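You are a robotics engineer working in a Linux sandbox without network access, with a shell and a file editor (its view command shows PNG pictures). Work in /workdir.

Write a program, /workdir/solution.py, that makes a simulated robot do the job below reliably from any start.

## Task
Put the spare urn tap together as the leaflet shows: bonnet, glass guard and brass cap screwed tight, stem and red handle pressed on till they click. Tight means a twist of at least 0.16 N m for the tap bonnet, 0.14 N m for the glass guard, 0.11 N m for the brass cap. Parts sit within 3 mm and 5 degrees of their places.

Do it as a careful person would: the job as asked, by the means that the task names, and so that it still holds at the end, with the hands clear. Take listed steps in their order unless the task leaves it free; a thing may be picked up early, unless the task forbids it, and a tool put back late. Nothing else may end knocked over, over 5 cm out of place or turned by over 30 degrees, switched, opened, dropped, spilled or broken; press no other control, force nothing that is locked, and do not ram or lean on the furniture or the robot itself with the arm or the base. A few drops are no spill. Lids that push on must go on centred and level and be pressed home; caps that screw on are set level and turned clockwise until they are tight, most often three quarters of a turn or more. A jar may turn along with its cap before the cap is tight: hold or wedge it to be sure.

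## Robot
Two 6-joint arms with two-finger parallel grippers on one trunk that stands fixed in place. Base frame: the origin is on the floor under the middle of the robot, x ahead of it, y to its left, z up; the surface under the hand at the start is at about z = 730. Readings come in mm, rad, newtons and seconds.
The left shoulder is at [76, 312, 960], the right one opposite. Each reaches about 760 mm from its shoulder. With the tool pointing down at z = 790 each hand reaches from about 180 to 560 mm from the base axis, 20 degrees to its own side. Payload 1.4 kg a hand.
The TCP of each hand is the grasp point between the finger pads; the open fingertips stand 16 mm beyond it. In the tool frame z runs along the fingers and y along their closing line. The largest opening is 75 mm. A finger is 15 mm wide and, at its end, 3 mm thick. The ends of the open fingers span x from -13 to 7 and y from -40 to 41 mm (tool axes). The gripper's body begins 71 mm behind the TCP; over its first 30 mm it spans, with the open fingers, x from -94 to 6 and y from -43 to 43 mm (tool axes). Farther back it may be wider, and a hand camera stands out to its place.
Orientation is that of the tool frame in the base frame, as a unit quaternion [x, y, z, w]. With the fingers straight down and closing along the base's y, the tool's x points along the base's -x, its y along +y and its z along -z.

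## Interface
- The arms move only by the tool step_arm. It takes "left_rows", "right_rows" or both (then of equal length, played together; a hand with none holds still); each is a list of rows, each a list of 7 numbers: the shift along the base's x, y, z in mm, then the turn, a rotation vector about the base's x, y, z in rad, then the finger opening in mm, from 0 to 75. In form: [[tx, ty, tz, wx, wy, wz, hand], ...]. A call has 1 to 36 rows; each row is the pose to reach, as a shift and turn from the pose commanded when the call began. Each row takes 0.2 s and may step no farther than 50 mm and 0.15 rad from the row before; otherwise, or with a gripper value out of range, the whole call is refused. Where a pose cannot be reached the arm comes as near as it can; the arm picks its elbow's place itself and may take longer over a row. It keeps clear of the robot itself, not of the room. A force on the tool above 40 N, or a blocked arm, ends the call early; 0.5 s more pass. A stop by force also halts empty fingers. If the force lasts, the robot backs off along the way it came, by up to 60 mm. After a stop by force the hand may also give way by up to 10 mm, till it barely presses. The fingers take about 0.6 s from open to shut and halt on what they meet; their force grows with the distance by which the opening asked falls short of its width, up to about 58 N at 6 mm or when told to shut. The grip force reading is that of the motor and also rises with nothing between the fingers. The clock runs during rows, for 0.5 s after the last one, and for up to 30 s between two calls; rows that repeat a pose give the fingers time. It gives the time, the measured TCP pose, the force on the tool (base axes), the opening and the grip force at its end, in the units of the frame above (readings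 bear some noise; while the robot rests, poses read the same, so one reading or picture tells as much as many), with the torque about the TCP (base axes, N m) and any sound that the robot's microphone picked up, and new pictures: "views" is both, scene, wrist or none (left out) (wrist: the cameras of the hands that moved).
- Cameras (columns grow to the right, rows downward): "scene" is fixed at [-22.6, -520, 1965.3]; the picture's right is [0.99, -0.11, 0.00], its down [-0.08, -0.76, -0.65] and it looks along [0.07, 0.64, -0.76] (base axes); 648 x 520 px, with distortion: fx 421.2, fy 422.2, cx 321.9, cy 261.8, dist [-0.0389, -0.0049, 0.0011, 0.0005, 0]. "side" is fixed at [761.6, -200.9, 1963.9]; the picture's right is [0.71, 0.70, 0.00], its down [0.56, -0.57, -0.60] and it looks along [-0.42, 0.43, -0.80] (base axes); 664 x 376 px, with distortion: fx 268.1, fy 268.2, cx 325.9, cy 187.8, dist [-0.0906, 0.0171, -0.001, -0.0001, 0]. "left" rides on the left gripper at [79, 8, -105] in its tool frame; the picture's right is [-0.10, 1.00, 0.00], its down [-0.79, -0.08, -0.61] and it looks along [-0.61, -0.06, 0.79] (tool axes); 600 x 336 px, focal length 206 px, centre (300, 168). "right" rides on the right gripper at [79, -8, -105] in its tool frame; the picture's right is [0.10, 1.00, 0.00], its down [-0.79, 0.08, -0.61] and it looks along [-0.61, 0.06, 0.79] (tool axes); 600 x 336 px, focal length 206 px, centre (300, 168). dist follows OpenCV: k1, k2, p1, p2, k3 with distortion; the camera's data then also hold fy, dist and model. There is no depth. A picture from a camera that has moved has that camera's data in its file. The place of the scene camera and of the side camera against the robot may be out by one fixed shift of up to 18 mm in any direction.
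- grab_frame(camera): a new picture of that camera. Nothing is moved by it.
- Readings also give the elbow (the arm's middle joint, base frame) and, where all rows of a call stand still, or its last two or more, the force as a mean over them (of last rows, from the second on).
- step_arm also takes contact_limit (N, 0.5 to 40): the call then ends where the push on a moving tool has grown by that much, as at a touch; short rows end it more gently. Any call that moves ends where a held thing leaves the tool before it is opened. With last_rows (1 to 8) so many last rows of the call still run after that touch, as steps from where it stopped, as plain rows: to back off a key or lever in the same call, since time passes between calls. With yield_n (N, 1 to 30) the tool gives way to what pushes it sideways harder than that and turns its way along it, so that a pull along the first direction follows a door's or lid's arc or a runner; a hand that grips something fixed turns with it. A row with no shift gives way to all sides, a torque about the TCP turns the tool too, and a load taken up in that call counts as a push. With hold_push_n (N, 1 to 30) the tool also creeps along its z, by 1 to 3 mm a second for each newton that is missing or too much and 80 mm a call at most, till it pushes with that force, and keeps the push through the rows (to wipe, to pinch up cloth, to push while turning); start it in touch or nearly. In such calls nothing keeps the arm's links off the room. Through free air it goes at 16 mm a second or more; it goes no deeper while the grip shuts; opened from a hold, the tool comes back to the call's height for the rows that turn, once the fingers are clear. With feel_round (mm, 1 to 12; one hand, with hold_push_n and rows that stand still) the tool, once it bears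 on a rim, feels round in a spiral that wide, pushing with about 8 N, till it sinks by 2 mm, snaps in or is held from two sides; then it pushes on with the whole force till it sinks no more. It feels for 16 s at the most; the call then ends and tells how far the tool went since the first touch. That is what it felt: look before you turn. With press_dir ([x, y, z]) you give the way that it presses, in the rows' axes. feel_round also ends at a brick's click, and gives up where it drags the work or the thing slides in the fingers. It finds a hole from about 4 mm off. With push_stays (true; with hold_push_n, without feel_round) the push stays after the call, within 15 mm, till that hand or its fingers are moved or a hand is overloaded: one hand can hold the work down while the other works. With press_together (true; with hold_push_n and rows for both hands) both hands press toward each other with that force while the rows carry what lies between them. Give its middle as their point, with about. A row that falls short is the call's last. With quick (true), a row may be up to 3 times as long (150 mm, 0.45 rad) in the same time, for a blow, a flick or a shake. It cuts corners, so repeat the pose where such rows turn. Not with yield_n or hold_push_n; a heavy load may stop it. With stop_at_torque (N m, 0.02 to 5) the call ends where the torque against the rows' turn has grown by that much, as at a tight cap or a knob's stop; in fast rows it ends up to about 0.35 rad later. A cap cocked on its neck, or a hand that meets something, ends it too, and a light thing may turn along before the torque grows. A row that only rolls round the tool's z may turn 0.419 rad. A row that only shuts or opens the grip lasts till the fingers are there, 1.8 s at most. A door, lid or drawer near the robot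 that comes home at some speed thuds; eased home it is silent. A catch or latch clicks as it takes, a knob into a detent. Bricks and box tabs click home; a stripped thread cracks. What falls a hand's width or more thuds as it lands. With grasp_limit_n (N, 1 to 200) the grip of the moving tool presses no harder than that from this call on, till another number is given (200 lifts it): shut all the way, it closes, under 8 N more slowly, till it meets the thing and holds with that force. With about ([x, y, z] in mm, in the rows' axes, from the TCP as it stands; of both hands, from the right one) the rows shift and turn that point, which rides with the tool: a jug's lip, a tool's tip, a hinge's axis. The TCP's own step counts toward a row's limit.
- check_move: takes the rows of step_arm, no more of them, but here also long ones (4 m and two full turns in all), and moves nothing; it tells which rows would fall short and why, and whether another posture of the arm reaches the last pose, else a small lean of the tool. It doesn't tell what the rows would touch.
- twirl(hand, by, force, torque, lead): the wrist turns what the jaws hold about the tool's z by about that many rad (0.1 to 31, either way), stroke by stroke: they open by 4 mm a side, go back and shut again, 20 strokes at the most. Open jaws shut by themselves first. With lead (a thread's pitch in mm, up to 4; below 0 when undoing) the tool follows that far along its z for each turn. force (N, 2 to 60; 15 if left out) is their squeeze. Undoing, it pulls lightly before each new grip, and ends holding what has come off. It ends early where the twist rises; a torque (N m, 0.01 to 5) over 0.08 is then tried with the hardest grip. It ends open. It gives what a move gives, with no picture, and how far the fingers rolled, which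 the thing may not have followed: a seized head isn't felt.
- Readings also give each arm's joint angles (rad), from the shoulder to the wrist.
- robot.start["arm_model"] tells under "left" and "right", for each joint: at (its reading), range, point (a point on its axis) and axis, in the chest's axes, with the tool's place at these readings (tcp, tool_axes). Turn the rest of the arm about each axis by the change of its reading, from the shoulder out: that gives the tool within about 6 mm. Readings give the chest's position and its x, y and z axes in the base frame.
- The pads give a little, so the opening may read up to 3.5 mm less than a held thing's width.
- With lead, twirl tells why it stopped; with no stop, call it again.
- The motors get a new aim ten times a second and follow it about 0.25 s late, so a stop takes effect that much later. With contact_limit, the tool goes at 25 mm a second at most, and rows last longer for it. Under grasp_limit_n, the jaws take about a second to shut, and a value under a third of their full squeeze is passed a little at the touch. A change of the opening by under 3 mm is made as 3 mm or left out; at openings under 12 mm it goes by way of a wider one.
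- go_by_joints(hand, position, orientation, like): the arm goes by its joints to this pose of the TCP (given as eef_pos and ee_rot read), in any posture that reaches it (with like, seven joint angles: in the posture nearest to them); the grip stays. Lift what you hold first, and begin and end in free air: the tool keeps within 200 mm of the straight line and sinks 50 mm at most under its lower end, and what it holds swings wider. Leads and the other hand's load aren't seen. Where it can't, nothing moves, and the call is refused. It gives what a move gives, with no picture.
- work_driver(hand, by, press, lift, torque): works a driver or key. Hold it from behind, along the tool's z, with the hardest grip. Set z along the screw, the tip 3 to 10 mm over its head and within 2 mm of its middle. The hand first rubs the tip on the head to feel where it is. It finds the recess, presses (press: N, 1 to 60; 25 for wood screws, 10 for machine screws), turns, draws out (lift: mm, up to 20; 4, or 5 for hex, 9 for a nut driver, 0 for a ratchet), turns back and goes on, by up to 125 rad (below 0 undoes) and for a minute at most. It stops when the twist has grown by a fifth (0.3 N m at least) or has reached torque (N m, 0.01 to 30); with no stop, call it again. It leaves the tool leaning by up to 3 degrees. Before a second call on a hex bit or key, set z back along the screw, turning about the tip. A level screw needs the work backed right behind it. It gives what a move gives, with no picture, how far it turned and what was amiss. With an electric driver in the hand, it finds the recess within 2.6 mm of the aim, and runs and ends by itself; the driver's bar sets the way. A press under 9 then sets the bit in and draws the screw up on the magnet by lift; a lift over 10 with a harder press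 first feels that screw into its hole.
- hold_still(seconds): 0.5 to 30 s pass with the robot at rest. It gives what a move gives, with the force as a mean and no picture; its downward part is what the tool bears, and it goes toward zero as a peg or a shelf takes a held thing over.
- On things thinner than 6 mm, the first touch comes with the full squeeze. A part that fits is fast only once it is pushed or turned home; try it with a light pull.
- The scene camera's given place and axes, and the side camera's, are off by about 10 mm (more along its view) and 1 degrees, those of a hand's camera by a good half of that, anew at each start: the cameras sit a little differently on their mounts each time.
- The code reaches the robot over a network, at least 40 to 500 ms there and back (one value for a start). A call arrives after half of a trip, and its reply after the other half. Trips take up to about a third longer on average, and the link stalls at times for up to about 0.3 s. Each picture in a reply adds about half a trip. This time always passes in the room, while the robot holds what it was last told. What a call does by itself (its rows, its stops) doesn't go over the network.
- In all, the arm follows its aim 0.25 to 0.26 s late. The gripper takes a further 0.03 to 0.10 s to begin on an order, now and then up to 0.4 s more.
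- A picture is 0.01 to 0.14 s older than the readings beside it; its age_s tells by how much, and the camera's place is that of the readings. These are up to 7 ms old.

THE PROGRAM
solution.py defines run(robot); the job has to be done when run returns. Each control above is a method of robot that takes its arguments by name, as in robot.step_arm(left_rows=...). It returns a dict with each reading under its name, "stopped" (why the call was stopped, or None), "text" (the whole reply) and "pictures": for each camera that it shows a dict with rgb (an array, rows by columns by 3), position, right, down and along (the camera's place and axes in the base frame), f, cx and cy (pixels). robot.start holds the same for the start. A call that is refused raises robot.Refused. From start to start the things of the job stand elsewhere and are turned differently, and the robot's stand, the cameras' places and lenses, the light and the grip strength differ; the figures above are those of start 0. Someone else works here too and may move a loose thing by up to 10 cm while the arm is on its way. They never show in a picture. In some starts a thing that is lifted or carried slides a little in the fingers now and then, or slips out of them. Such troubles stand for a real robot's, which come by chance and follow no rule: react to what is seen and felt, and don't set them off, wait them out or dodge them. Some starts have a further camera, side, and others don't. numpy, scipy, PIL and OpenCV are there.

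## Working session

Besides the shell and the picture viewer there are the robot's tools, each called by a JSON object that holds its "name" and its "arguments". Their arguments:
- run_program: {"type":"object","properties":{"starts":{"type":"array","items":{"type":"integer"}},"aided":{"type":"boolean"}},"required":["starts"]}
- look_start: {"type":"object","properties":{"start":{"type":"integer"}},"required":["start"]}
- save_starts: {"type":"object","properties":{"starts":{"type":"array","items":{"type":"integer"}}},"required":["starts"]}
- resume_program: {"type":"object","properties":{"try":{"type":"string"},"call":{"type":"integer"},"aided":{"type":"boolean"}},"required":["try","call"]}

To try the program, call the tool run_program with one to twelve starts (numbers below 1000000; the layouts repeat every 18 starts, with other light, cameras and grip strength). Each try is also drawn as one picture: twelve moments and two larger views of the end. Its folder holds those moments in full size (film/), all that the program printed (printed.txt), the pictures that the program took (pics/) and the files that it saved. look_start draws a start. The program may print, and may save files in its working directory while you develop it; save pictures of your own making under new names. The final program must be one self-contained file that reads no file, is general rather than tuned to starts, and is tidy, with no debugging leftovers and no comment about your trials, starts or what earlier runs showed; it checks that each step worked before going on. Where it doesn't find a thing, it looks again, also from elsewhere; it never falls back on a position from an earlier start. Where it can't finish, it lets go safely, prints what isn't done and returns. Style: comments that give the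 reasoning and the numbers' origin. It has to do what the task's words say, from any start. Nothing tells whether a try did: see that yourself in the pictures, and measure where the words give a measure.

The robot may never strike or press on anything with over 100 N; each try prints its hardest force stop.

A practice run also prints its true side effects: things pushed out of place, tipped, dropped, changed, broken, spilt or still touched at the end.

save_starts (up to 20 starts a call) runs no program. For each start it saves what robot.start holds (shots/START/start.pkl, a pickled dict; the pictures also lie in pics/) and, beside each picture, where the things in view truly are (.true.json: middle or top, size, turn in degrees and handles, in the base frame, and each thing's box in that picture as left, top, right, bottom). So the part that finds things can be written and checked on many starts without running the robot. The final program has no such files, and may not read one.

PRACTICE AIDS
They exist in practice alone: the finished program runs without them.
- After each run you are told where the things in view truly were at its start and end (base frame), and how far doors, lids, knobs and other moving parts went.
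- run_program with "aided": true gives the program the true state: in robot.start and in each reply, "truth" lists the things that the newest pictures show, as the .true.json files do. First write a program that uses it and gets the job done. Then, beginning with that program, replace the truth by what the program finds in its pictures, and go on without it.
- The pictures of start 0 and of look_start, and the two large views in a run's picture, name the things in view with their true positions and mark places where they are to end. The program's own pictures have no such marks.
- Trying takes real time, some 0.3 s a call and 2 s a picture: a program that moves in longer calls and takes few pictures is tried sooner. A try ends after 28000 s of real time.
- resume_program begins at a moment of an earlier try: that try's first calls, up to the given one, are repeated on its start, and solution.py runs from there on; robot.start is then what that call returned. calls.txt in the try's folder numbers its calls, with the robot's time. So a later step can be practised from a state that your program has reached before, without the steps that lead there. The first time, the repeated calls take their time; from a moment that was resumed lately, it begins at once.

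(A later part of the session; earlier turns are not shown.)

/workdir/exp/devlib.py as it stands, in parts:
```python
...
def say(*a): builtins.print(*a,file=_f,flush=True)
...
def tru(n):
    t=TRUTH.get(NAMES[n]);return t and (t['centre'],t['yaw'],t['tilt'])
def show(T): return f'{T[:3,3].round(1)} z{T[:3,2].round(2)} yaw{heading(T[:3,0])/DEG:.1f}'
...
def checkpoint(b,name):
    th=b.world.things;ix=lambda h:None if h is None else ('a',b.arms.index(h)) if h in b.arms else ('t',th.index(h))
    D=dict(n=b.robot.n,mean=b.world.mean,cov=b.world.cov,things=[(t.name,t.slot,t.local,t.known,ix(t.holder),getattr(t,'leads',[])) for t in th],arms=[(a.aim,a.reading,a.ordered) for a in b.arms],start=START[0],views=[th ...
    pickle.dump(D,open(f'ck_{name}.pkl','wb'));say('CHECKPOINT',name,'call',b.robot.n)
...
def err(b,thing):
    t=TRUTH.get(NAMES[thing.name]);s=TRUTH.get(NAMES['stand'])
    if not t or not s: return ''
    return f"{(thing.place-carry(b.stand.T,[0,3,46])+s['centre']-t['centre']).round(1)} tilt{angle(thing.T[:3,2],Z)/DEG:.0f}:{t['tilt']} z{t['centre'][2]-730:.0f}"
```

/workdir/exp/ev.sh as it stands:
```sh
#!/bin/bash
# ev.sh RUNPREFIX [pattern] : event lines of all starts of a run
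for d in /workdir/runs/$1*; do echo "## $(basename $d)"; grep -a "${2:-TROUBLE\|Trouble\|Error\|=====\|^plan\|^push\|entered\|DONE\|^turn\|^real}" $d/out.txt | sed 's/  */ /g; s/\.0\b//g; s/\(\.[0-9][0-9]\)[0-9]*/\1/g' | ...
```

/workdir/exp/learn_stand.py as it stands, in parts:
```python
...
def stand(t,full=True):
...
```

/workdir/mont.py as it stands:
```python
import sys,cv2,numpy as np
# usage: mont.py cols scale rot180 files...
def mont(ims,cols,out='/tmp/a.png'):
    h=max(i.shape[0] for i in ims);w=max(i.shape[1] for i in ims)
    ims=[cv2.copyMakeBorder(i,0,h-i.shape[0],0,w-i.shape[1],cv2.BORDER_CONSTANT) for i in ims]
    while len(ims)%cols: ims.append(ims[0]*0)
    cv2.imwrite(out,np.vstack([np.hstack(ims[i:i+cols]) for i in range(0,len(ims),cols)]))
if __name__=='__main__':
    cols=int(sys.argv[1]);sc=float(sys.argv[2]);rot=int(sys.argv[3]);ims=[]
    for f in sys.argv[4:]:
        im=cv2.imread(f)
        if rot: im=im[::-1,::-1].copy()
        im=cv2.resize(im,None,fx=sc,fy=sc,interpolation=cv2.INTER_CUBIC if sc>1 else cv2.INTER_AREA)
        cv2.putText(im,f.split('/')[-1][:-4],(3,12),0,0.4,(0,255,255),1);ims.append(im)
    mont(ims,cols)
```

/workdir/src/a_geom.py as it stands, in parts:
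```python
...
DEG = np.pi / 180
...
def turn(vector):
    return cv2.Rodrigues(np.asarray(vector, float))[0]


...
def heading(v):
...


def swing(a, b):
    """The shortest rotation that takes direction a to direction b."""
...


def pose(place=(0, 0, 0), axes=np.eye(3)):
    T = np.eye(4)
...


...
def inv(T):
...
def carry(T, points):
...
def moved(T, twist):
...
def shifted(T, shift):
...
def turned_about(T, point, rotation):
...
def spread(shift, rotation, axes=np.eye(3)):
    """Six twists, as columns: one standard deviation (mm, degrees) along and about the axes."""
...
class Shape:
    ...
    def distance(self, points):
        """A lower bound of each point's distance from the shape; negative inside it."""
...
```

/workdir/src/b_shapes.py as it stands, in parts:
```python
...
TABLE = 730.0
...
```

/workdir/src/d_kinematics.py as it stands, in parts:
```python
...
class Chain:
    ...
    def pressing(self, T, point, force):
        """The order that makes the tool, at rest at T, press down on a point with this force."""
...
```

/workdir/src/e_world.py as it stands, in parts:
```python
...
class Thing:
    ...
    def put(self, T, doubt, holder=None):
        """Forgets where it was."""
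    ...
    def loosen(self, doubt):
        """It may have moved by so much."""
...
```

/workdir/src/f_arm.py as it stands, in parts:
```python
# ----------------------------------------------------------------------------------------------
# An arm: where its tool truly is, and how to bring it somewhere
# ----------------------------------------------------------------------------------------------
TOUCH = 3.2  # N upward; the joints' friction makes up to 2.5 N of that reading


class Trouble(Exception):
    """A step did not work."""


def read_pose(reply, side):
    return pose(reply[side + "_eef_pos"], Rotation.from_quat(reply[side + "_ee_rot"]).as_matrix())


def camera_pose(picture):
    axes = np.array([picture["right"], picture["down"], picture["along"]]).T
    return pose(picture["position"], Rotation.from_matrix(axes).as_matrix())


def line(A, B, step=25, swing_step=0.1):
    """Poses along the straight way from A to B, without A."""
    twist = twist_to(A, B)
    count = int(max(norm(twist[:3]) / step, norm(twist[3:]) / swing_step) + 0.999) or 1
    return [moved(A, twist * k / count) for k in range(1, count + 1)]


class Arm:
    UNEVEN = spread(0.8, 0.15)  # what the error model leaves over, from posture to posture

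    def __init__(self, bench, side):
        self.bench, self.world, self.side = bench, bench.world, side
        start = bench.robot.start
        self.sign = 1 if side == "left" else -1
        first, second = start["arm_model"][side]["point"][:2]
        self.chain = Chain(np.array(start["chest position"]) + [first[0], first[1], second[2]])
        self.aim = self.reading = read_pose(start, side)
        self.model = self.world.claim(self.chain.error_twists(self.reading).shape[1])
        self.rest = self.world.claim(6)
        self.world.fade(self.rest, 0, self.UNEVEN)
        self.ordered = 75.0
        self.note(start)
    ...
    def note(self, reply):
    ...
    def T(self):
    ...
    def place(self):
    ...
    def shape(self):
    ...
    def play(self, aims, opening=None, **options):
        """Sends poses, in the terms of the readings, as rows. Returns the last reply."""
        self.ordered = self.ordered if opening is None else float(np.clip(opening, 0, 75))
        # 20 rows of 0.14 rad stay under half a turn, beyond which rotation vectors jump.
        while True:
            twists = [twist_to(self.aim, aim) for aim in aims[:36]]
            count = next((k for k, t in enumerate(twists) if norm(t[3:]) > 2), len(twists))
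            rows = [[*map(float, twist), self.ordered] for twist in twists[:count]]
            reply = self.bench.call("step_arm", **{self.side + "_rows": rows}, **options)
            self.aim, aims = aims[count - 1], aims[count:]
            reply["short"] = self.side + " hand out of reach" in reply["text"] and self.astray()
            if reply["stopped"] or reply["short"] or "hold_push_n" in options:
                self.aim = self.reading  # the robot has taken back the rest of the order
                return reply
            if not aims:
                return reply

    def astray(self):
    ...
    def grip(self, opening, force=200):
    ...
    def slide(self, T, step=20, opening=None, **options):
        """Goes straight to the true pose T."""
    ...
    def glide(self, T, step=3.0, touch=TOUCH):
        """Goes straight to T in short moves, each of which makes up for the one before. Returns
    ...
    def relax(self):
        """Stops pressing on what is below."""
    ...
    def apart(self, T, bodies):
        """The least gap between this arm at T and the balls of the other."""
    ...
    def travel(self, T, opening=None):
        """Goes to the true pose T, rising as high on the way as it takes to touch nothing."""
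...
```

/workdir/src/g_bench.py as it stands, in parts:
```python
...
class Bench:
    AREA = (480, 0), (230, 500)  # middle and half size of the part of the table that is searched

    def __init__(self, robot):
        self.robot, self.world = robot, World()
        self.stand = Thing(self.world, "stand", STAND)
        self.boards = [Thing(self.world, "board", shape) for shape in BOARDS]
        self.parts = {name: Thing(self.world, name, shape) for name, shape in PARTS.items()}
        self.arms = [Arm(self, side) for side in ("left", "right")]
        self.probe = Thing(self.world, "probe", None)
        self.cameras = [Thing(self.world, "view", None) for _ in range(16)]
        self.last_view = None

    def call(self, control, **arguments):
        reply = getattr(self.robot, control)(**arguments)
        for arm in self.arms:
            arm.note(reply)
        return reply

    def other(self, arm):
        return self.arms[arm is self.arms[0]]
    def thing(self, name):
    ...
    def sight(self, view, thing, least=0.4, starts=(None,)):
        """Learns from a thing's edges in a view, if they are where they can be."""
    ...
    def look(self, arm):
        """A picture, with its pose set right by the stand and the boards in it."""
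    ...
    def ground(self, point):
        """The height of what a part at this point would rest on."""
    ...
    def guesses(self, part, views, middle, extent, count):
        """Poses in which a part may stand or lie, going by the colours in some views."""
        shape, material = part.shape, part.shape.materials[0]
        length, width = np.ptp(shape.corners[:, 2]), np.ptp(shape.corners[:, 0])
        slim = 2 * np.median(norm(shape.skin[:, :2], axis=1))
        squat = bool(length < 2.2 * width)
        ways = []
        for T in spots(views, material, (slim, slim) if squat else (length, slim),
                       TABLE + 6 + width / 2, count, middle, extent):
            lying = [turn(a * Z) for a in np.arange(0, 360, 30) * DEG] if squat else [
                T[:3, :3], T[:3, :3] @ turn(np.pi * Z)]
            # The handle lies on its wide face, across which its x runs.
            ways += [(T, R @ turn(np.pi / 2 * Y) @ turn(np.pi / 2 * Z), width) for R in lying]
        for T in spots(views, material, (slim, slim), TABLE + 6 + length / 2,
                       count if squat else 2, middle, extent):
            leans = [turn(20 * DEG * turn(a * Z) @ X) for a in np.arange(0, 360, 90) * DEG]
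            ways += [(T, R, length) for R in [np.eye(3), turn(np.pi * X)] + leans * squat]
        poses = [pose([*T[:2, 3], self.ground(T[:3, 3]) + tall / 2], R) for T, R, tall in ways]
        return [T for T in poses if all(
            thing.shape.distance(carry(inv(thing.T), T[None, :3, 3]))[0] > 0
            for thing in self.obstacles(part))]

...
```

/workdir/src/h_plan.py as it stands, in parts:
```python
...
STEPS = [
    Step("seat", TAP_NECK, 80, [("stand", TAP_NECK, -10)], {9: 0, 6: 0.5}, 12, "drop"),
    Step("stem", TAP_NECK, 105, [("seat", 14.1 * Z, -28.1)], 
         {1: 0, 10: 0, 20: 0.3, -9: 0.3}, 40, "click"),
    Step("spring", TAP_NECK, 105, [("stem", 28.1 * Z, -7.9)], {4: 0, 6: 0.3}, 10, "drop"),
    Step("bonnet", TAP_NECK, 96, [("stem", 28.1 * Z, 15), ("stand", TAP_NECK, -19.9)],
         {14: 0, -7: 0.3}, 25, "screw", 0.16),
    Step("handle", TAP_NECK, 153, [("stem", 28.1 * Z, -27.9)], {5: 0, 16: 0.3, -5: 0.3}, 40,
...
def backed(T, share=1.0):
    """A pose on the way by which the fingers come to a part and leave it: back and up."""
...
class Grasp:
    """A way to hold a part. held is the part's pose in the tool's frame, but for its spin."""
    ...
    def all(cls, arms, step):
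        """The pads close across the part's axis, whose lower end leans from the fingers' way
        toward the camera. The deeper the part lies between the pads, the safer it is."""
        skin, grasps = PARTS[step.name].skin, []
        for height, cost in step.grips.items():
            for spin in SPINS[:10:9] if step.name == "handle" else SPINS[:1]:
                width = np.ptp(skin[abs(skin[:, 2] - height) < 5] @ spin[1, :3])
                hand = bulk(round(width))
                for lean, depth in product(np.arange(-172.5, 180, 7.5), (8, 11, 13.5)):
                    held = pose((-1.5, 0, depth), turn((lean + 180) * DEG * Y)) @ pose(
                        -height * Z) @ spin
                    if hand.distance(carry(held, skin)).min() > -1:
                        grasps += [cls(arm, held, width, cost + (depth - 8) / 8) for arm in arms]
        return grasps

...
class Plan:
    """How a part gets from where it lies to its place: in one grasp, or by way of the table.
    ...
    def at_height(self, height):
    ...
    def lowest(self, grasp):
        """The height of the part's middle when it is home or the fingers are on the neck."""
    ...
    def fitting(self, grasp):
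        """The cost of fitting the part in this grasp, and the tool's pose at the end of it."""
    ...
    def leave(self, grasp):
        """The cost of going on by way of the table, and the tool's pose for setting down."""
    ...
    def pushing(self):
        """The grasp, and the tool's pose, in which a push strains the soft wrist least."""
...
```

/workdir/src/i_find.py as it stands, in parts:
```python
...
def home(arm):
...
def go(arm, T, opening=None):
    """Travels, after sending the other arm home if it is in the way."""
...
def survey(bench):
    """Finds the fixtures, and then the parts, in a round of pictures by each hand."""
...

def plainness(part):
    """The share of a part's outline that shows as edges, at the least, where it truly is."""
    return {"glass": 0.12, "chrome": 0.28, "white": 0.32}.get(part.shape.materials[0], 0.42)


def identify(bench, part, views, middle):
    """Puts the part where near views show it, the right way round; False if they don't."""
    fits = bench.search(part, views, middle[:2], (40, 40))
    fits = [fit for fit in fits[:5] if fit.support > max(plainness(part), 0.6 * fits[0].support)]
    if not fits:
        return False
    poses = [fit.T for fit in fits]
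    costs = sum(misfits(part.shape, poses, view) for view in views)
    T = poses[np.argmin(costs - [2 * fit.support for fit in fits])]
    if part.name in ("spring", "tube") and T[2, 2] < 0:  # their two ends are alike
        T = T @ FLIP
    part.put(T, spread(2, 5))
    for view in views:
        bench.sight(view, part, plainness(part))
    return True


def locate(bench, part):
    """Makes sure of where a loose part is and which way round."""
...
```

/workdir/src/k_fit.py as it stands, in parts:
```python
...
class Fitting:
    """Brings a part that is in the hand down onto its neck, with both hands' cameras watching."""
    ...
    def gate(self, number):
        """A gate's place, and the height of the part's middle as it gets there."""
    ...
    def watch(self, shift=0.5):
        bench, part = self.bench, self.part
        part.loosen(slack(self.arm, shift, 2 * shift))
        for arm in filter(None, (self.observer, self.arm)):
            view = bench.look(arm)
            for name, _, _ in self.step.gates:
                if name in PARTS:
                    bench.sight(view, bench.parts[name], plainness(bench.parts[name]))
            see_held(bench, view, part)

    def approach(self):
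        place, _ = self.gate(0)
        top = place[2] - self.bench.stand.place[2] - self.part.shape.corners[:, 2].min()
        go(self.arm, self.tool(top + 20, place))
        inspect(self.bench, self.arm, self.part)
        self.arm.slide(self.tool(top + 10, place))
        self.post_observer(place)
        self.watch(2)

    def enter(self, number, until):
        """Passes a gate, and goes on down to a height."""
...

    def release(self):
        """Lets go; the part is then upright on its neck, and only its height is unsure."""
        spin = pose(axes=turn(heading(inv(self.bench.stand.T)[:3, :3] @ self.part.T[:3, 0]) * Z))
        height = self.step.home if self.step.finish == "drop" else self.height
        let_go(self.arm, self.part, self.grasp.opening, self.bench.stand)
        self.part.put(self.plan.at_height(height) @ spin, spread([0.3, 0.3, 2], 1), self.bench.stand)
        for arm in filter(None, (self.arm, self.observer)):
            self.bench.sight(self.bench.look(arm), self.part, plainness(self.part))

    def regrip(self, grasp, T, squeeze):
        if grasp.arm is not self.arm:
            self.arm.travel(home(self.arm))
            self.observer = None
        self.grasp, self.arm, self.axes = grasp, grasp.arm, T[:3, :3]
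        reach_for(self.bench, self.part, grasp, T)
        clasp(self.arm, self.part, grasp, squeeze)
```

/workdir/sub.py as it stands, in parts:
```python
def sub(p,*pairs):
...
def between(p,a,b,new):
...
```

```bash
cd /workdir && python3 - <<'E'
from sub import *
# --- plainness per part, leaflet guard
between('src/i_find.py','def plainness(part):','def identify(','''def plainness(part):
    """The share of a part's outline that shows as edges in near views, at the least. Glass and
    mirroring metal show little of theirs, but a spring's is all small streaks."""
    return {"tube": 0.12, "guard": 0.28, "seat": 0.33, "stem": 0.38}.get(part.name, 0.44)


''')
sub('src/i_find.py','bench.sight(view, part, plainness(part))','bench.sight(view, part, 0.6 * plainness(part))')
sub('src/g_bench.py','AREA = (480, 0), (230, 500)  # middle and half size of the part of the table that is searched',
 'AREA = (460, 0), (235, 520)  # middle and half size of the table, up to the leaflet at its back',
 '''        return [T for T in poses if all(
            thing.shape''','''        return [T for T in poses if T[0, 3] < self.AREA[0][0] + self.AREA[1][0] and all(
            thing.shape''',
 '''        for arm in self.arms:
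            arm.note(reply)
        return reply''','''        for arm in self.arms:
            arm.note(reply)
        self.snaps += reply["text"].partition("heard:")[2].partition("\\n")[0].count("snap")
        return reply''',
 '''        self.last_view = None
''','''        self.last_view, self.snaps = None, 0
''')
# --- lost parts
sub('src/f_arm.py','''            if reply["stopped"] or reply["short"] or "hold_push_n" in options:
                self.aim = self.reading  # the robot has taken back the rest of the order
                return reply
            if not aims:
                return reply
''','''            if reply["stopped"] or reply["short"]:
                self.aim, aims = self.reading, []  # the robot takes back the rest of the order
            for arm in self.bench.arms:
                arm.check_load(arm is self and "left the tool" in (reply["stopped"] or ""))
            if not aims:
                return reply

    def check_load(self, felt):
        """Notices that a part has slipped out; even the stem keeps the fingers 6 mm apart."""
        for part in self.load:
            if felt or self.opening < 3:
                part.leads = [np.r_[part.place[:2], self.bench.ground(part.place) + 10]]
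                part.holder, part.known = None, False
                raise Trouble(f"the {part.name} slipped out of the hand")
''')
sub('src/h_plan.py','''                    if hand.distance(carry(held, skin)).min() > -1:''',
'''                    # A wider section must stay clear, even if the grip is 2 mm off.
                    if min(hand.distance(carry(held, skin + off * Z)).min() for off in (-2, 2)) > -1:''',
 '{14: 0, -7: 0.3}','{-7: 0, 15: 0.6}')
open('/workdir/src/j_handle.py','w').write('''# ----------------------------------------------------------------------------------------------
# Taking and laying down parts
# ----------------------------------------------------------------------------------------------
def slack(arm, shift, rotation):
    """The doubt of a part between the pads, which leave it free only in their own plane."""
    return spread([shift, 0.1, shift], rotation * np.array([0.15, 1, 0.15]), arm.T[:3, :3])


def see_held(bench, view, part):
    """Fits a held part, also as it would be if it had swung between the pads."""
    tool = part.holder.T
    starts = [turned_about(part.T, tool[:3, 3] + 10 * tool[:3, 2], turn(a * DEG * tool[:3, 1]))
              for a in (0, -9, 9)]
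    return bench.sight(view, part, 0.6 * plainness(part), starts)


def clasp(part, grasp, squeeze):
    """Shuts the fingers on a part."""
    arm = grasp.arm
    arm.grip(0, squeeze)
    if abs(arm.opening + 1 - grasp.width) > 3.5:  # the pads give by about a millimetre
        let_go(arm)
        raise Trouble(f"the fingers missed the {part.name}")


def let_go(arm):
    """Opens the hand and draws it back."""
    for part in arm.load:
        part.put(part.T, spread(1, 2))
    arm.grip(arm.opening + 9)
    arm.slide(backed(arm.T), step=10)


def reach_for(bench, part, grasp, T):
    """Brings the open fingers round a part, looking again and again, as it may be moved."""
    arm, planned, loose = grasp.arm, part.T, part.holder is None

    def goal(share):
        R = swing(planned[:3, 2], part.T[:3, 2]) @ T[:3, :3]
        return backed(pose(part.place - R @ grasp.held[:3, 3], R), share)

    def seen():
        part.loosen(spread(0.5, 1) if loose else spread(0.1, 0.3))
        return bench.sight(bench.look(arm), part, 0.55 * plainness(part)).good or not loose

    go(arm, goal(1), grasp.opening)
    there = seen()
    if there:
        arm.slide(goal(0.45), step=10)
        there = seen()
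    if not there:
        arm.slide(goal(1), step=10)
        raise Trouble(f"the {part.name} is not where it was")
    arm.glide(goal(0.12), step=5)
    seen()
    # A thin part that lies is held best with the fingertips right down on what it lies on.
    deeper = 2 * (abs(part.T[2, 2]) < 0.7 and grasp.width < 18)
    if not arm.glide(shifted(goal(0), -deeper * Z), step=2.5):
        arm.relax()  # pressing would drag the board along


def take(bench, part, grasp, T, squeeze):
    arm = grasp.arm
    reach_for(bench, part, grasp, T)
    clasp(part, grasp, squeeze)
    held = inv(arm.T) @ part.T  # the pads square it up and centre it
    held[:3, :3] = swing(held[:3, 2], held[:3, 2] * [1, 0, 1]) @ held[:3, :3]
    held[1, 3] = 0
    part.put(arm.T @ held, slack(arm, 1, 3), arm)
    arm.slide(shifted(arm.T, 35 * Z), step=8)
    inspect(bench, part)


def inspect(bench, part):
    """Looks at how the part sits in the hand."""
    part.loosen(slack(part.holder, 1, 3))
    see_held(bench, bench.look(part.holder), part)


def lay(bench, part, T):
    """Sets the part down on the table."""
    arm = part.holder
    go(arm, shifted(T, 20 * Z))
    inspect(bench, part)
    above = carry(part.T, part.shape.corners)[:, 2].min() - TABLE
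    if not arm.glide(shifted(arm.T, -(above + 1.5) * Z), step=4):
        arm.relax()
    let_go(arm)
''')
between('src/k_fit.py','    def release(self):',None,'''    def release(self):
        """Lets go; the part is then upright on its neck, and only its height is unsure."""
        bench, part = self.bench, self.part
        spin = pose(axes=turn(heading(inv(bench.stand.T)[:3, :3] @ part.T[:3, 0]) * Z))
        height = self.step.home if self.step.finish == "drop" else self.height
        part.put(self.plan.at_height(height) @ spin, spread([0.3, 0.3, 2], 1), bench.stand)
        let_go(self.arm)
        for arm in filter(None, (self.arm, self.observer)):
            bench.sight(bench.look(arm), part, 0.6 * plainness(part))

    def regrip(self, grasp, T, squeeze):
        if grasp.arm is not self.arm:
            self.arm.travel(home(self.arm))
            self.observer = None
        self.grasp, self.arm, self.axes = grasp, grasp.arm, T[:3, :3]
        reach_for(self.bench, self.part, grasp, T)
        clasp(self.part, grasp, squeeze)

    def click(self):
        """Presses harder and harder, straight down, till the part is heard to snap on."""
        self.regrip(*self.plan.pushing(), 200)
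        arm, snaps = self.arm, self.bench.snaps
        rest, point = arm.aim, arm.reading[:3, 3] + self.part.place - arm.place
        for force in range(5, 60, 4):
            reply = arm.play(line(arm.aim, arm.chain.pressing(rest, point, force), 5, 0.03))
            if self.bench.snaps > snaps or reply["stopped"] or arm.force[2] > 35:
                break
        if not reply["stopped"]:
            arm.play(line(arm.aim, rest, 8, 0.05))
        self.part.loosen(spread([0, 0, 2], 0))
        let_go(arm)
        if self.bench.snaps == snaps:
            raise Trouble(f"the {self.part.name} did not click")
''')
sub('src/k_fit.py','inspect(self.bench, self.arm, self.part)','inspect(self.bench, self.part)','bench.sight(view, bench.parts[name], plainness(bench.parts[name]))','bench.sight(view, bench.parts[name], 0.7 * plainness(bench.parts[name]))')
E
cat > exp/e6.py <<'E'
def fetch(b,st):
    part=b.parts[st.name]
    for attempt in range(6):
        try:
            locate(b,part);say('located',show(part.T),err(b,part))
            pl=Plan(b,st);g,T=pl.take();say('plan',g.arm.side,'alpha',np.arctan2(-g.held[0,2],-g.held[2,2])/DEG,g.held[:3,3],'cost',pl.cost,'w',g.width)
            take(b,part,g,T,st.squeeze)
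        except Trouble as e:
            say('TROUBLE',e)
            if part.holder is None: continue
        g=Grasp(g.arm,part.local,g.width);c,T=pl.fitting(g);c2,T2=pl.leave(g);say('fit cost',c,'leave',c2)
        if c<c2+1: return pl,g,T
        lay(b,part,T2)
    raise Trouble('no')
def put_in(b,st):
    say('=====',st.name);pl,g,T=fetch(b,st);f=Fitting(pl,g,T);f.approach()
    for k in range(len(st.gates)):
        until=f.gate(k+1)[1]+4 if k+1<len(st.gates) else pl.lowest(g)-2*(st.finish!='drop')
        ok=f.enter(k,until);say('entered',ok,round(f.height,1),'gate',round(f.gate(k)[1],1),'until',round(until,1),tru(st.name),f.arm.force)
    f.arm.relax();f.watch();say('entered relaxed',round(f.height,1),tru(st.name));f.release();return f
def done(f):
    b=f.bench
    say('DONE',f.step.name,tru(f.step.name),round(f.height,1),'stand',tru('stand'));checkpoint(b,f.step.name)
E
cat > exp/e8.py <<'E'
def main(robot):
    b=Bench(robot);survey(b);say([(n,err(b,p) if p.known else None) for n,p in b.parts.items()])
    checkpoint(b,'survey')
    done(put_in(b,STEPS[0]))
    f=put_in(b,STEPS[1]);f.click();done(f)
    done(put_in(b,STEPS[2]))
    done(put_in(b,STEPS[3]))
E
./build.sh exp/e6.py exp/e8.py && echo ok
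```

```text
ok
```

{"name": "run_program", "arguments": {"starts": [0,3,8,10], "aided": true}}

```text
start 0: the program ran to its end; ended at 683 s after 400 calls; force stops 0; side effects: none; picture: runs/013_start0/film.png
truly, at the start (base frame, mm): tap service stand middle [517.0, 15.0, 776.0], turned 4.0 degrees; silicone seat middle [557.0, 214.0, 752.0], turned 139.0 degrees; tap spring middle [608.0, 313.0, 746.0], turned 50.0 degrees; rubber bush middle [430.0, -136.0, 745.0], turned 41.0 degrees; sight glass tube middle [473.0, -240.0, 783.0], turned -90.0 degrees; tap stem middle [427.0, 319.0, 745.0], turned 25.0 degrees; tap bonnet middle [407.0, 168.0, 754.0], turned 125.0 degrees; red tap handle middle [570.0, 156.0, 741.0], turned -134.0 degrees; glass guard middle [557.0, -122.0, 750.0], turned -45.0 degrees; brass cap middle [516.0, -221.0, 746.0], turned 33.0 degrees
truly, at the end (base frame, mm): tap service stand middle [517.0, 15.0, 776.0], turned 4.0 degrees; silicone seat middle [519.0, -23.0, 810.0], turned 113.0 degrees; rubber bush middle [430.0, -136.0, 745.0], turned 41.0 degrees; sight glass tube middle [473.0, -240.0, 783.0], turned -90.0 degrees; tap stem middle [519.0, -23.0, 835.0], turned 175.0 degrees; tap bonnet middle [409.0, 172.0, 754.0], turned 118.0 degrees; red tap handle middle [570.0, 156.0, 741.0], turned -134.0 degrees; glass guard middle [557.0, -122.0, 750.0], turned -45.0 degrees; brass cap middle [516.0, -221.0, 746.0], turned 33.0 degrees; first tap parts board middle [517.0, 250.0, 740.0], turned -90.0 degrees; tap leaflet middle [820.0, 387.0, 863.0], turned -90.0 degrees; second tap parts board middle [518.0, -200.0, 744.0], turned -90.0 degrees
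'=====',st.name);pl,g,T=fetch(b,st);f=Fitting(pl,g,T);f.approach()
                                ~~~~~^^^^^^
  File "solution.py", line 1977, in fetch
    raise Trouble('no')
<run_path>.Trouble: no

start 3: the program ran to its end; ended at 497 s after 393 calls; force stops 0; side effects: none; picture: runs/013_start3/film.png
truly, at the start (base frame, mm): tap service stand middle [511.0, 105.0, 776.0], turned 24.0 degrees; silicone seat middle [559.0, 245.0, 752.0], turned -73.0 degrees; rubber bush middle [523.0, -130.0, 745.0], turned -70.0 degrees; sight glass tube middle [523.0, -190.0, 783.0], turned -90.0 degrees; tap stem middle [532.0, 347.0, 745.0], turned -157.0 degrees; tap bonnet middle [661.0, 279.0, 758.0], turned 31.0 degrees; red tap handle middle [481.0, 352.0, 745.0], turned 123.0 degrees; glass guard middle [666.0, -88.0, 750.0], turned 154.0 degrees; brass cap middle [616.0, -196.0, 746.0], turned -145.0 degrees; first tap parts board middle [568.0, 300.0, 740.0], turned -90.0 degrees
truly, at the end (base frame, mm): tap service stand middle [511.0, 105.0, 776.0], turned 24.0 degrees; silicone seat middle [526.0, 70.0, 810.0], turned -61.0 degrees; tap spring middle [526.0, 71.0, 835.0], turned 92.0 degrees; rubber bush middle [523.0, -130.0, 745.0], turned -70.0 degrees; sight glass tube middle [523.0, -190.0, 783.0], turned -90.0 degrees; tap stem middle [526.0, 70.0, 835.0], turned 175.0 degrees; tap bonnet middle [661.0, 283.0, 758.0], turned 32.0 degrees; red tap handle middle [483.0, 355.0, 745.0], turned 123.0 degrees; glass guard middle [666.0, -88.0, 750.0], turned 154.0 degrees; brass cap middle [616.0, -196.0, 746.0], turned -145.0 degrees; first tap parts board middle [569.0, 302.0, 740.0], turned -91.0 degrees; tap leaflet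 middle [852.0, 378.0, 863.0], turned -81.0 degrees; second tap parts board middle [568.0, -150.0, 744.0], turned -90.0 degrees
'=====',st.name);pl,g,T=fetch(b,st);f=Fitting(pl,g,T);f.approach()
                                ~~~~~^^^^^^
  File "solution.py", line 1977, in fetch
    raise Trouble('no')
<run_path>.Trouble: no

start 8: the program ran to its end; ended at 424 s after 242 calls; force stops 0; side effects: none; picture: runs/013_start8/film.png
truly, at the start (base frame, mm): tap service stand middle [516.0, 39.0, 776.0], turned -2.0 degrees; silicone seat middle [491.0, 360.0, 741.0], turned -179.0 degrees; tap spring middle [427.0, 298.0, 746.0], turned 77.0 degrees; rubber bush middle [473.0, -137.0, 745.0], turned 77.0 degrees; sight glass tube middle [473.0, -240.0, 783.0], turned -90.0 degrees; tap stem middle [411.0, 328.0, 737.0], turned -45.0 degrees; tap bonnet middle [577.0, 327.0, 758.0], turned 84.0 degrees; red tap handle middle [481.0, 256.0, 745.0], turned 38.0 degrees; glass guard middle [607.0, -267.0, 751.0], turned -42.0 degrees; brass cap middle [561.0, -191.0, 746.0], turned -78.0 degrees; second tap parts board middle [518.0, -200.0, 744.0], turned -90.0 degrees; first tap parts board middle [518.0, 250.0, 740.0], turned -90.0 degrees
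truly, at the end (base frame, mm): tap service stand middle [516.0, 39.0, 776.0], turned -2.0 degrees; silicone seat middle [515.0, 1.0, 810.0], turned 103.0 degrees; rubber bush middle [473.0, -137.0, 745.0], turned 77.0 degrees; sight glass tube middle [473.0, -240.0, 783.0], turned -90.0 degrees; tap stem middle [515.0, 1.0, 835.0], turned 133.0 degrees; tap bonnet middle [577.0, 327.0, 758.0], turned 84.0 degrees; red tap handle middle [481.0, 256.0, 745.0], turned 38.0 degrees; glass guard middle [607.0, -267.0, 751.0], turned -42.0 degrees; brass cap middle [561.0, -191.0, 746.0], turned -78.0 degrees; second tap parts board middle [518.0, -200.0, 744.0], turned -90.0 degrees; first tap parts board middle [518.0, 250.0, 740.0], turned -90.0 degrees
'=====',st.name);pl,g,T=fetch(b,st);f=Fitting(pl,g,T);f.approach()
                                ~~~~~^^^^^^
  File "solution.py", line 1977, in fetch
    raise Trouble('no')
<run_path>.Trouble: no

start 10: the program ran to its end; ended at 440 s after 392 calls; force stops 0; side effects: none; picture: runs/013_start10/film.png
truly, at the start (base frame, mm): tap service stand middle [537.0, 27.0, 776.0], turned 32.0 degrees; silicone seat middle [500.0, 183.0, 752.0], turned -45.0 degrees; tap spring middle [574.0, 300.0, 746.0], turned 26.0 degrees; rubber bush middle [543.0, -289.0, 741.0], turned 6.0 degrees; sight glass tube middle [529.0, -240.0, 783.0], turned -90.0 degrees; tap stem middle [672.0, 289.0, 743.0], turned -15.0 degrees; tap bonnet middle [635.0, 246.0, 758.0], turned -180.0 degrees; red tap handle middle [549.0, 187.0, 745.0], turned 30.0 degrees; glass guard middle [533.0, -172.0, 752.0], turned -27.0 degrees; brass cap middle [487.0, -271.0, 746.0], turned 154.0 degrees; first tap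 parts board middle [568.0, 250.0, 740.0], turned -90.0 degrees
truly, at the end (base frame, mm): tap service stand middle [537.0, 26.0, 776.0], turned 32.0 degrees; rubber bush middle [543.0, -289.0, 741.0], turned 6.0 degrees; sight glass tube middle [529.0, -240.0, 783.0], turned -90.0 degrees; tap stem middle [558.0, -5.0, 835.0], turned 173.0 degrees; tap bonnet middle [558.0, -6.0, 834.0], turned 153.0 degrees; red tap handle middle [549.0, 187.0, 745.0], turned 30.0 degrees; glass guard middle [533.0, -172.0, 752.0], turned -27.0 degrees; brass cap middle [487.0, -271.0, 746.0], turned 154.0 degrees; second tap parts board middle [574.0, -200.0, 744.0], turned -90.0 degrees; first tap parts board middle [568.0, 250.0, 740.0], turned -90.0 degrees
```

```bash
cd /workdir && exp/ev.sh 013 "TROUBLE\|=====\|^plan\|entered\|DONE\|^located\|CHECKPOINT\|^real"
```

```text
## 013_start0
CHECKPOINT survey call 48
===== seat
located [558.1 216.5 751.8] z[0.01 0.02 1. ] yaw2.5 [-0. 1.9 -0.6] tilt1:0 z22
plan left alpha 30.00 [ 3. 0. 15.79] cost 3.04 w 20.90
entered True 91.4 gate 97.3 until 91.9 ([520, -24, 823], 110, 2) [-5.9 4.6 2.2]
entered relaxed 92.3 ([520, -24, 823], 110, 2)
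DONE seat ([519, -24, 810], 110, 0) 79.4 stand ([517, 15, 776], 4, 0)
CHECKPOINT seat call 110
===== stem
located [426.9 322.2 745.2] z[ 0.91 0.39 -0.12] yaw113.6 [-0.9 3. -0.3] tilt97:97 z15
plan left alpha 82.5 [-0.51 0. 11.13] cost 4.09 w 7.03
entered True 104.7 gate 121.6 until 103 ([520, -23, 836], 175, 0) [ 1.1 -1. 2.4]
entered relaxed 105.2 ([520, -22, 836], 175, 1)
DONE stem ([520, -23, 835], 174, 0) 105.6 stand ([517, 15, 776], 4, 0)
CHECKPOINT stem call 197
===== spring
located [542. 297.1 745.7] z[ 0.05 -0.03 1. ] yaw0.5 [ 1.1 2.5 -0.9] tilt3:0 z16
plan left alpha 37.5 [ 0.94 0. 16.67] cost 1.81 w 12.87
entered True 104.8 gate 139.8 until 105 ([522, -23, 836], 24, 0) [-4.4 3.5 0.2]
entered relaxed 104.5 ([522, -23, 836], 24, 0)
DONE spring ([520, -23, 835], 24, 0) 104.6 stand ([517, 15, 776], 4, 0)
CHECKPOINT spring call 269
===== bonnet
located [407.6 170.2 753.6] z[-0.21 -0.13 0.97] yaw1 [-0.4 1.5 -1. ] tilt15:15 z24
plan right alpha 37.5 [ 7.63 0. 19.9 ] cost 1.64 w 23.92
TROUBLE the fingers missed the bonnet
located [408.2 169.8 753.8] z[-0.22 -0.15 0.96] yaw-4.1 [-0.8 1.1 -0.8] tilt15:15 z24
plan right alpha 37.5 [ 7.63 0. 19.9 ] cost 1.64 w 23.92
TROUBLE the fingers missed the bonnet
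located [407.7 170.9 753.3] z[-0.23 -0.14 0.96] yaw3 [ 0.6 1.2 -1.4] tilt15:15 z24
plan right alpha 37.5 [ 7.63 0. 19.9 ] cost 1.64 w 23.92
TROUBLE the fingers missed the bonnet
located [408.9 171.7 753.7] z[-0.22 -0.14 0.96] yaw2.3 [-0.1 2. -1. ] tilt15:15 z24
plan right alpha 37.5 [ 7.63 0. 19.9 ] cost 1.64 w 23.92
TROUBLE the fingers missed the bonnet
located [410. 172.5 753.6] z[-0.24 -0.15 0.96] yaw3.7 [ 0. 1.8 -1.1] tilt16:16 z24
plan right alpha 37.5 [ 7.63 0. 19.9 ] cost 1.64 w 23.92
TROUBLE the fingers missed the bonnet
located [410.1 172.9 753.8] z[-0.23 -0.15 0.96] yaw-1 [ 0.1 1.2 -0.8] tilt16:16 z24
plan right alpha 37.5 [ 7.63 0. 19.9 ] cost 1.63 w 23.92
TROUBLE the fingers missed the bonnet
 say('=====',st.name);pl,g,T=fetch(b,st);f=Fitting(pl,g,T);f.approach()
real 527 cpu 77 MB 318
## 013_start10
CHECKPOINT survey call 48
===== seat
located [500.4 184.3 751.6] z[-0. -0. 1.] yaw-1.5 [-1. 2.1 -0.7] tilt0:0 z22
plan left alpha 37.5 [ 3.98 0. 15.14] cost 3.21 w 20.90
entered False 92 gate 97.3 until 91.2 ([558, -5, 822], -93, 7) [-4.3 2.2 7.2]
entered relaxed 92.8 ([558, -5, 822], -93, 7)
DONE seat ([558, -6, 810], -92, 0) 79.6 stand ([537, 27, 776], 32, 0)
CHECKPOINT seat call 108
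===== stem
located [672.2 289.5 744.1] z[ 0.67 -0.66 -0.34] yaw-135.3 [-1. 1.4 0.6] tilt110:110 z13
plan left alpha 135 [-7.86 0. 19.86] cost 8.49 w 14.96
located [ 301.4 -174.2 737.3] z[ 0.48 -0.87 -0.12] yaw-151.1 [-1.6 -0.3 -0.3] tilt97:97 z7
plan right alpha 59.99 [ 7.16 0. 18.5 ] cost 2.62 w 7.03
entered True 104.1 gate 121.6 until 103 ([558, -5, 836], 173, 0) [-2.6 -1.8 4.8]
entered relaxed 105 ([558, -5, 836], 173, 0)
DONE stem ([558, -5, 835], 173, 0) 105.5 stand ([537, 27, 776], 32, 0)
CHECKPOINT stem call 231
===== spring
located [575.3 302.1 745.9] z[ 0.01 -0.07 1. ] yaw-0.2 [ 0.2 2.8 -0.8] tilt4:0 z16
plan left alpha 37.5 [ 0.94 0. 16.67] cost 1.83 w 12.87
entered True 105.2 gate 139.7 until 105 ([558, -6, 835], -15, 1) [ 4.6 -2.6 3.1]
entered relaxed 104.4 ([558, -6, 835], -15, 1)
DONE spring ([558, -6, 835], -15, 0) 104.6 stand ([537, 27, 776], 32, 0)
CHECKPOINT spring call 298
===== bonnet
located [635.6 247.2 758.3] z[ 0.01 -0.01 1. ] yaw-0.9 [-0.5 1.9 -0.4] tilt1:0 z28
plan left alpha 44.99 [ 9.11 0. 18.61] cost 1.88 w 23.92
entered True 110 gate 116.9 until 111.2 ([558, -6, 841], 152, 1) [-3.5 2.4 0.3]
entered False 101.3 gate 107.2 until 94 ([558, -6, 834], 153, 0) [-3.2 1.9 11.3]
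entered relaxed 102.8 ([558, -6, 834], 153, 0)
DONE bonnet ([558, -6, 834], 153, 0) 103.2 stand ([537, 26, 776], 32, 0)
CHECKPOINT bonnet call 392
real 422 cpu 63 MB 319
## 013_start3
CHECKPOINT survey call 48
===== seat
located [561.6 244.3 752.1] z[0.01 0.01 1. ] yaw-0.9 [ 0.6 1.3 -0.3] tilt0:0 z22
plan left alpha 30.00 [ 3. 0. 15.79] cost 2.89 w 20.90
entered True 90.1 gate 97.3 until 90.4 ([527, 70, 821], -59, 1) [-4.8 3.2 -0.3]
entered relaxed 90.4 ([527, 70, 821], -59, 1)
DONE seat ([527, 70, 810], -58, 0) 79.4 stand ([511, 105, 776], 24, 0)
CHECKPOINT seat call 97
===== stem
located [534.8 346.7 745.3] z[-0.12 -0.99 -0.11] yaw-6.8 [ 1.1 1.6 -0.4] tilt96:97 z15
plan left alpha 59.99 [15.82 0. 23.5 ] cost 4.43 w 7.03
entered False 104.8 gate 121.6 until 103 ([527, 69, 836], 173, 1) [-3.6 2.5 6.1]
entered relaxed 105.4 ([527, 69, 836], 173, 1)
DONE stem ([526, 70, 835], 176, 0) 105.2 stand ([511, 105, 776], 24, 0)
CHECKPOINT stem call 187
===== spring
located [625.2 273.2 745.9] z[-0.04 0.01 1. ] yaw0.3 [ 2.8 -1.2 -0.8] tilt3:0 z16
plan left alpha 30.00 [ 0.5 0. 16.96] cost 1.57 w 12.87
entered True 105.6 gate 139.3 until 105 ([526, 72, 837], 90, 2) [-0.3 0. 2.2]
entered relaxed 105.4 ([526, 72, 837], 90, 2)
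DONE spring ([526, 71, 835], 92, 0) 104.7 stand ([511, 105, 776], 24, 0)
CHECKPOINT spring call 255
===== bonnet
located [662.6 278.6 758.9] z[0. 0. 1.] yaw0.9 [-0.5 0.2 0.1] tilt0:0 z28
plan left alpha 37.5 [ 7.63 0. 19.9 ] cost 1.79 w 23.92
TROUBLE the fingers missed the bonnet
located [663.4 277.5 758.1] z[ 0.01 -0. 1. ] yaw0.9 [ 0.3 -0.9 -0.7] tilt0:0 z28
plan left alpha 37.5 [ 7.63 0. 19.9 ] cost 1.81 w 23.92
TROUBLE the fingers missed the bonnet
located [662.1 278.7 758.7] z[-0. -0. 1.] yaw-2.2 [ 0.2 -0.6 -0.1] tilt0:0 z28
plan left alpha 37.5 [ 7.63 0. 19.9 ] cost 1.79 w 23.92
TROUBLE the fingers missed the bonnet
located [662.7 280.2 758.6] z[-0. 0. 1.] yaw1 [-0.1 -0.1 -0.2] tilt0:0 z28
plan left alpha 37.5 [ 7.63 0. 19.9 ] cost 1.79 w 23.92
TROUBLE the fingers missed the bonnet
located [662.8 280.3 758.2] z[-0. 0. 1.] yaw1.8 [ 0.2 0. -0.6] tilt0:0 z28
plan left alpha 37.5 [ 7.63 0. 19.9 ] cost 1.79 w 23.92
TROUBLE the fingers missed the bonnet
located [661.6 280.5 758.1] z[0.01 0. 1. ] yaw2.2 [ 1. -0.7 -0.8] tilt0:0 z28
plan left alpha 37.5 [ 7.63 0. 19.9 ] cost 1.80 w 23.92
TROUBLE the fingers missed the bonnet
 say('=====',st.name);pl,g,T=fetch(b,st);f=Fitting(pl,g,T);f.approach()
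real 425 cpu 73 MB 317
## 013_start8
CHECKPOINT survey call 48
===== seat
located [492.7 358.8 739.8] z[ 0. 1. -0.01] yaw-0.2 [ 2.3 1.3 -1.6] tilt91:90 z11
plan left alpha 67.50 [ 6.81 0. 11.44] cost 3.90 w 20.90
entered True 87.6 gate 97.3 until 87.9 ([515, 2, 817], 106, 1) [ 0.9 -0.8 -0.2]
entered relaxed 87.4 ([515, 2, 817], 106, 1)
DONE seat ([515, 2, 810], 106, 0) 79.2 stand ([516, 39, 776], -2, 0)
CHECKPOINT seat call 109
===== stem
located [410.6 326.8 737.2] z[-0.27 -0.96 -0.11] yaw164.3 [-0.4 1.1 -0.3] tilt97:96 z7
plan left alpha 75.00 [17.82 0. 18.68] cost 4.00 w 7.03
entered True 105.1 gate 121.7 until 103 ([515, 0, 836], 134, 0) [-5.5 3. 5.1]
entered relaxed 105.8 ([515, 0, 836], 134, 0)
DONE stem ([515, 1, 835], 133, 0) 105.4 stand ([516, 39, 776], -2, 0)
CHECKPOINT stem call 195
===== spring
located [580.3 -28.3 731.4] z[0.03 0.69 0.72] yaw178.6 [ 153.5 -323.8 -15.2] tilt44:0 z16
TROUBLE no hand can take the spring where it lies
      5 TROUBLE the spring is not in sight
 say('=====',st.name);pl,g,T=fetch(b,st);f=Fitting(pl,g,T);f.approach()
real 357 cpu 72 MB 318
```

```bash
cd /workdir && for s in 0 3 10; do awk '/===== bonnet/{f=1} f' runs/013_start$s/out.txt | grep -a "grasp_limit_n': 25" | sed 's/  */ /g' | cut -c1-170 | head -3; done; ls runs/013_start10/v*bonnet* | head -20; grep -a "^\[('seat" runs/013_start*/out.txt | cut -c1-600
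```

```text
 #290 t489 step r (1, [0.0, 0.0, 0.0, 0.0, 0.0, 0.0, 0.0]) {'grasp_limit_n': 25} p [398.9 170. 781.4] F [0.8 0.9 1.2] T [-0.12 -0.03 0.01] op 29.9 22.4 lag [ 1.1 0.6 1.6 
 #314 t538 step r (1, [0.0, 0.0, 0.0, 0.0, 0.0, 0.0, 0.0]) {'grasp_limit_n': 25} p [397.2 171.8 782.1] F [1.5 1.3 0.5] T [-0.04 0.05 0.01] op 29.1 20.6 lag [ 1.1 2.2 1.4 
 #335 t570 step r (1, [0.0, 0.0, 0.0, 0.0, 0.0, 0.0, 0.0]) {'grasp_limit_n': 25} p [397.2 172.7 781.3] F [2.2 2.7 0.1] T [-0.05 0.02 -0.03] op 30.4 22.2 lag [ 1.7 0.3 1.9
 #277 t344 step l (1, [0.0, 0.0, 0.0, 0.0, 0.0, 0.0, 0.0]) {'grasp_limit_n': 25} p [661.3 279.4 777.3] F [-2.2 0.4 2. ] T [ 0.01 -0.01 0.02] op 29.1 25.5 lag [ 2. -1.1 2.
 #299 t372 step l (1, [0.0, 0.0, 0.0, 0.0, 0.0, 0.0, 0.0]) {'grasp_limit_n': 25} p [662.9 277.9 778.1] F [-7.9 0.1 0.3] T [-0.01 -0.06 -0.01] op 27.3 25.4 lag [ 3.1 -0.5 
 #323 t404 step l (1, [0.0, 0.0, 0.0, 0.0, 0.0, 0.0, 0.0]) {'grasp_limit_n': 25} p [660. 281.1 776.4] F [ 3.1 -0.2 3.4] T [0.04 0.08 0.04] op 30.4 23.8 lag [ 1.5 -0.2 2.2
 #318 t380 step l (1, [0.0, 0.0, 0.0, 0.0, 0.0, 0.0, 0.0]) {'grasp_limit_n': 25} p [637.6 246.4 778.6] F [-2.5 -0.7 0.5] T [ 0.07 -0.06 0.02] op 24.0 25.7 lag [ 3.5 -0.9 
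runs/013_start10/v0300l_bonnet0.74.jpg
runs/013_start10/v0302l_bonnet0.72.jpg
runs/013_start10/v0304l_bonnet0.67.jpg
runs/013_start10/v0306l_bonnet0.53.jpg
runs/013_start10/v0313l_bonnet0.64.jpg
runs/013_start10/v0320l_bonnet0.75.jpg
runs/013_start10/v0323l_bonnet0.83.jpg
runs/013_start10/v0327r_bonnet0.89.jpg
runs/013_start10/v0328l_bonnet0.88.jpg
runs/013_start10/v0346r_bonnet0.78.jpg
runs/013_start10/v0347l_bonnet0.77.jpg
runs/013_start10/v0367r_bonnet0.83.jpg
runs/013_start10/v0368l_bonnet0.87.jpg
runs/013_start10/v0387r_bonnet0.78.jpg
runs/013_start10/v0388l_bonnet0.88.jpg
runs/013_start10/v0391l_bonnet0.92.jpg
runs/013_start10/v0392r_bonnet0.81.jpg
runs/013_start0/out.txt:[('seat', '[-0.7  1.9  5.1] tilt179:0 z22'), ('stem', '[-0.2  1.9  0.7] tilt98:97 z15'), ('spring', '[ 0.5  2.2 -1.3] tilt170:0 z16'), ('bonnet', '[-0.   1.9 -0.5] tilt15:15 z24'), ('handle', '[-1.3  3.1  2.5] tilt82:84 z11'), ('bush', '[-0.3 -0.5 -0.8] tilt3:0 z15'), ('tube', '[-2.2 -1.5 -0.4] tilt0:0 z53'), ('guard', '[ 0.6 -1.1 -0.3] tilt90:90 z20'), ('cap', '[-0.7 -1.3 -0.4] tilt1:0 z16')]
runs/013_start10/out.txt:[('seat', '[-1.5  2.6  5.1] tilt179:0 z22'), ('stem', '[ 1.9  2.1 -1.7] tilt111:110 z13'), ('spring', '[ 1.9  3.6 -0.1] tilt23:0 z16'), ('bonnet', '[-0.6  1.9  0.1] tilt1:0 z28'), ('handle', '[-1.3  2.4  0.1] tilt96:96 z15'), ('bush', '[-1.3 -1.8 -0.7] tilt35:34 z11'), ('tube', '[ 0.6 -1.2 -0.3] tilt0:0 z53'), ('guard', '[-0.6 -0.4 -1.4] tilt92:92 z22'), ('cap', '[-1.1 -1.7 -1.3] tilt0:0 z16')]
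runs/013_start3/out.txt:[('seat', '[-0.2  2.   5.7] tilt179:0 z22'), ('stem', '[0.8 1.8 0.3] tilt96:96 z15'), ('spring', '[ 3.4  2.  -0.4] tilt162:0 z16'), ('bonnet', '[ 3.8  0.7 -2.1] tilt2:0 z28'), ('handle', '[ 1.4  2.1 -0.5] tilt94:95 z15'), ('bush', '[-0.6 -1.6 -0.3] tilt2:0 z15'), ('tube', '[ 7.   0.  -0.3] tilt0:0 z53'), ('guard', '[ 0.9 -1.9 -0.6] tilt91:90 z20'), ('cap', '[-2.1 -2.1  0.4] tilt2:0 z16')]
runs/013_start8/out.txt:[('seat', '[ 1.1 -0.3  0. ] tilt94:90 z11'), ('stem', '[0.8 0.5 0.3] tilt95:96 z7'), ('spring', '[ 142.7 -328.9   -8.8] tilt48:0 z16'), ('bonnet', '[0.7 0.4 0.3] tilt0:0 z28'), ('handle', '[0.6 0.8 0.8] tilt94:95 z15'), ('bush', '[-1.6 -0.9 -0.9] tilt2:0 z15'), ('tube', '[-10.6  -1.3  -0.4] tilt0:0 z53'), ('guard', '[-2.4 -2.5 -0.2] tilt93:93 z21'), ('cap', '[-2.2 -2.  -0.8] tilt3:0 z16')]
```

```bash
cd /workdir/runs/013_start10 && python3 ../../mont.py 4 1 0 v0320l* v0327r* v0328l* v0367r* v0387r* v0388l* v0391l* v0392r*
```

```text
(no output)
```

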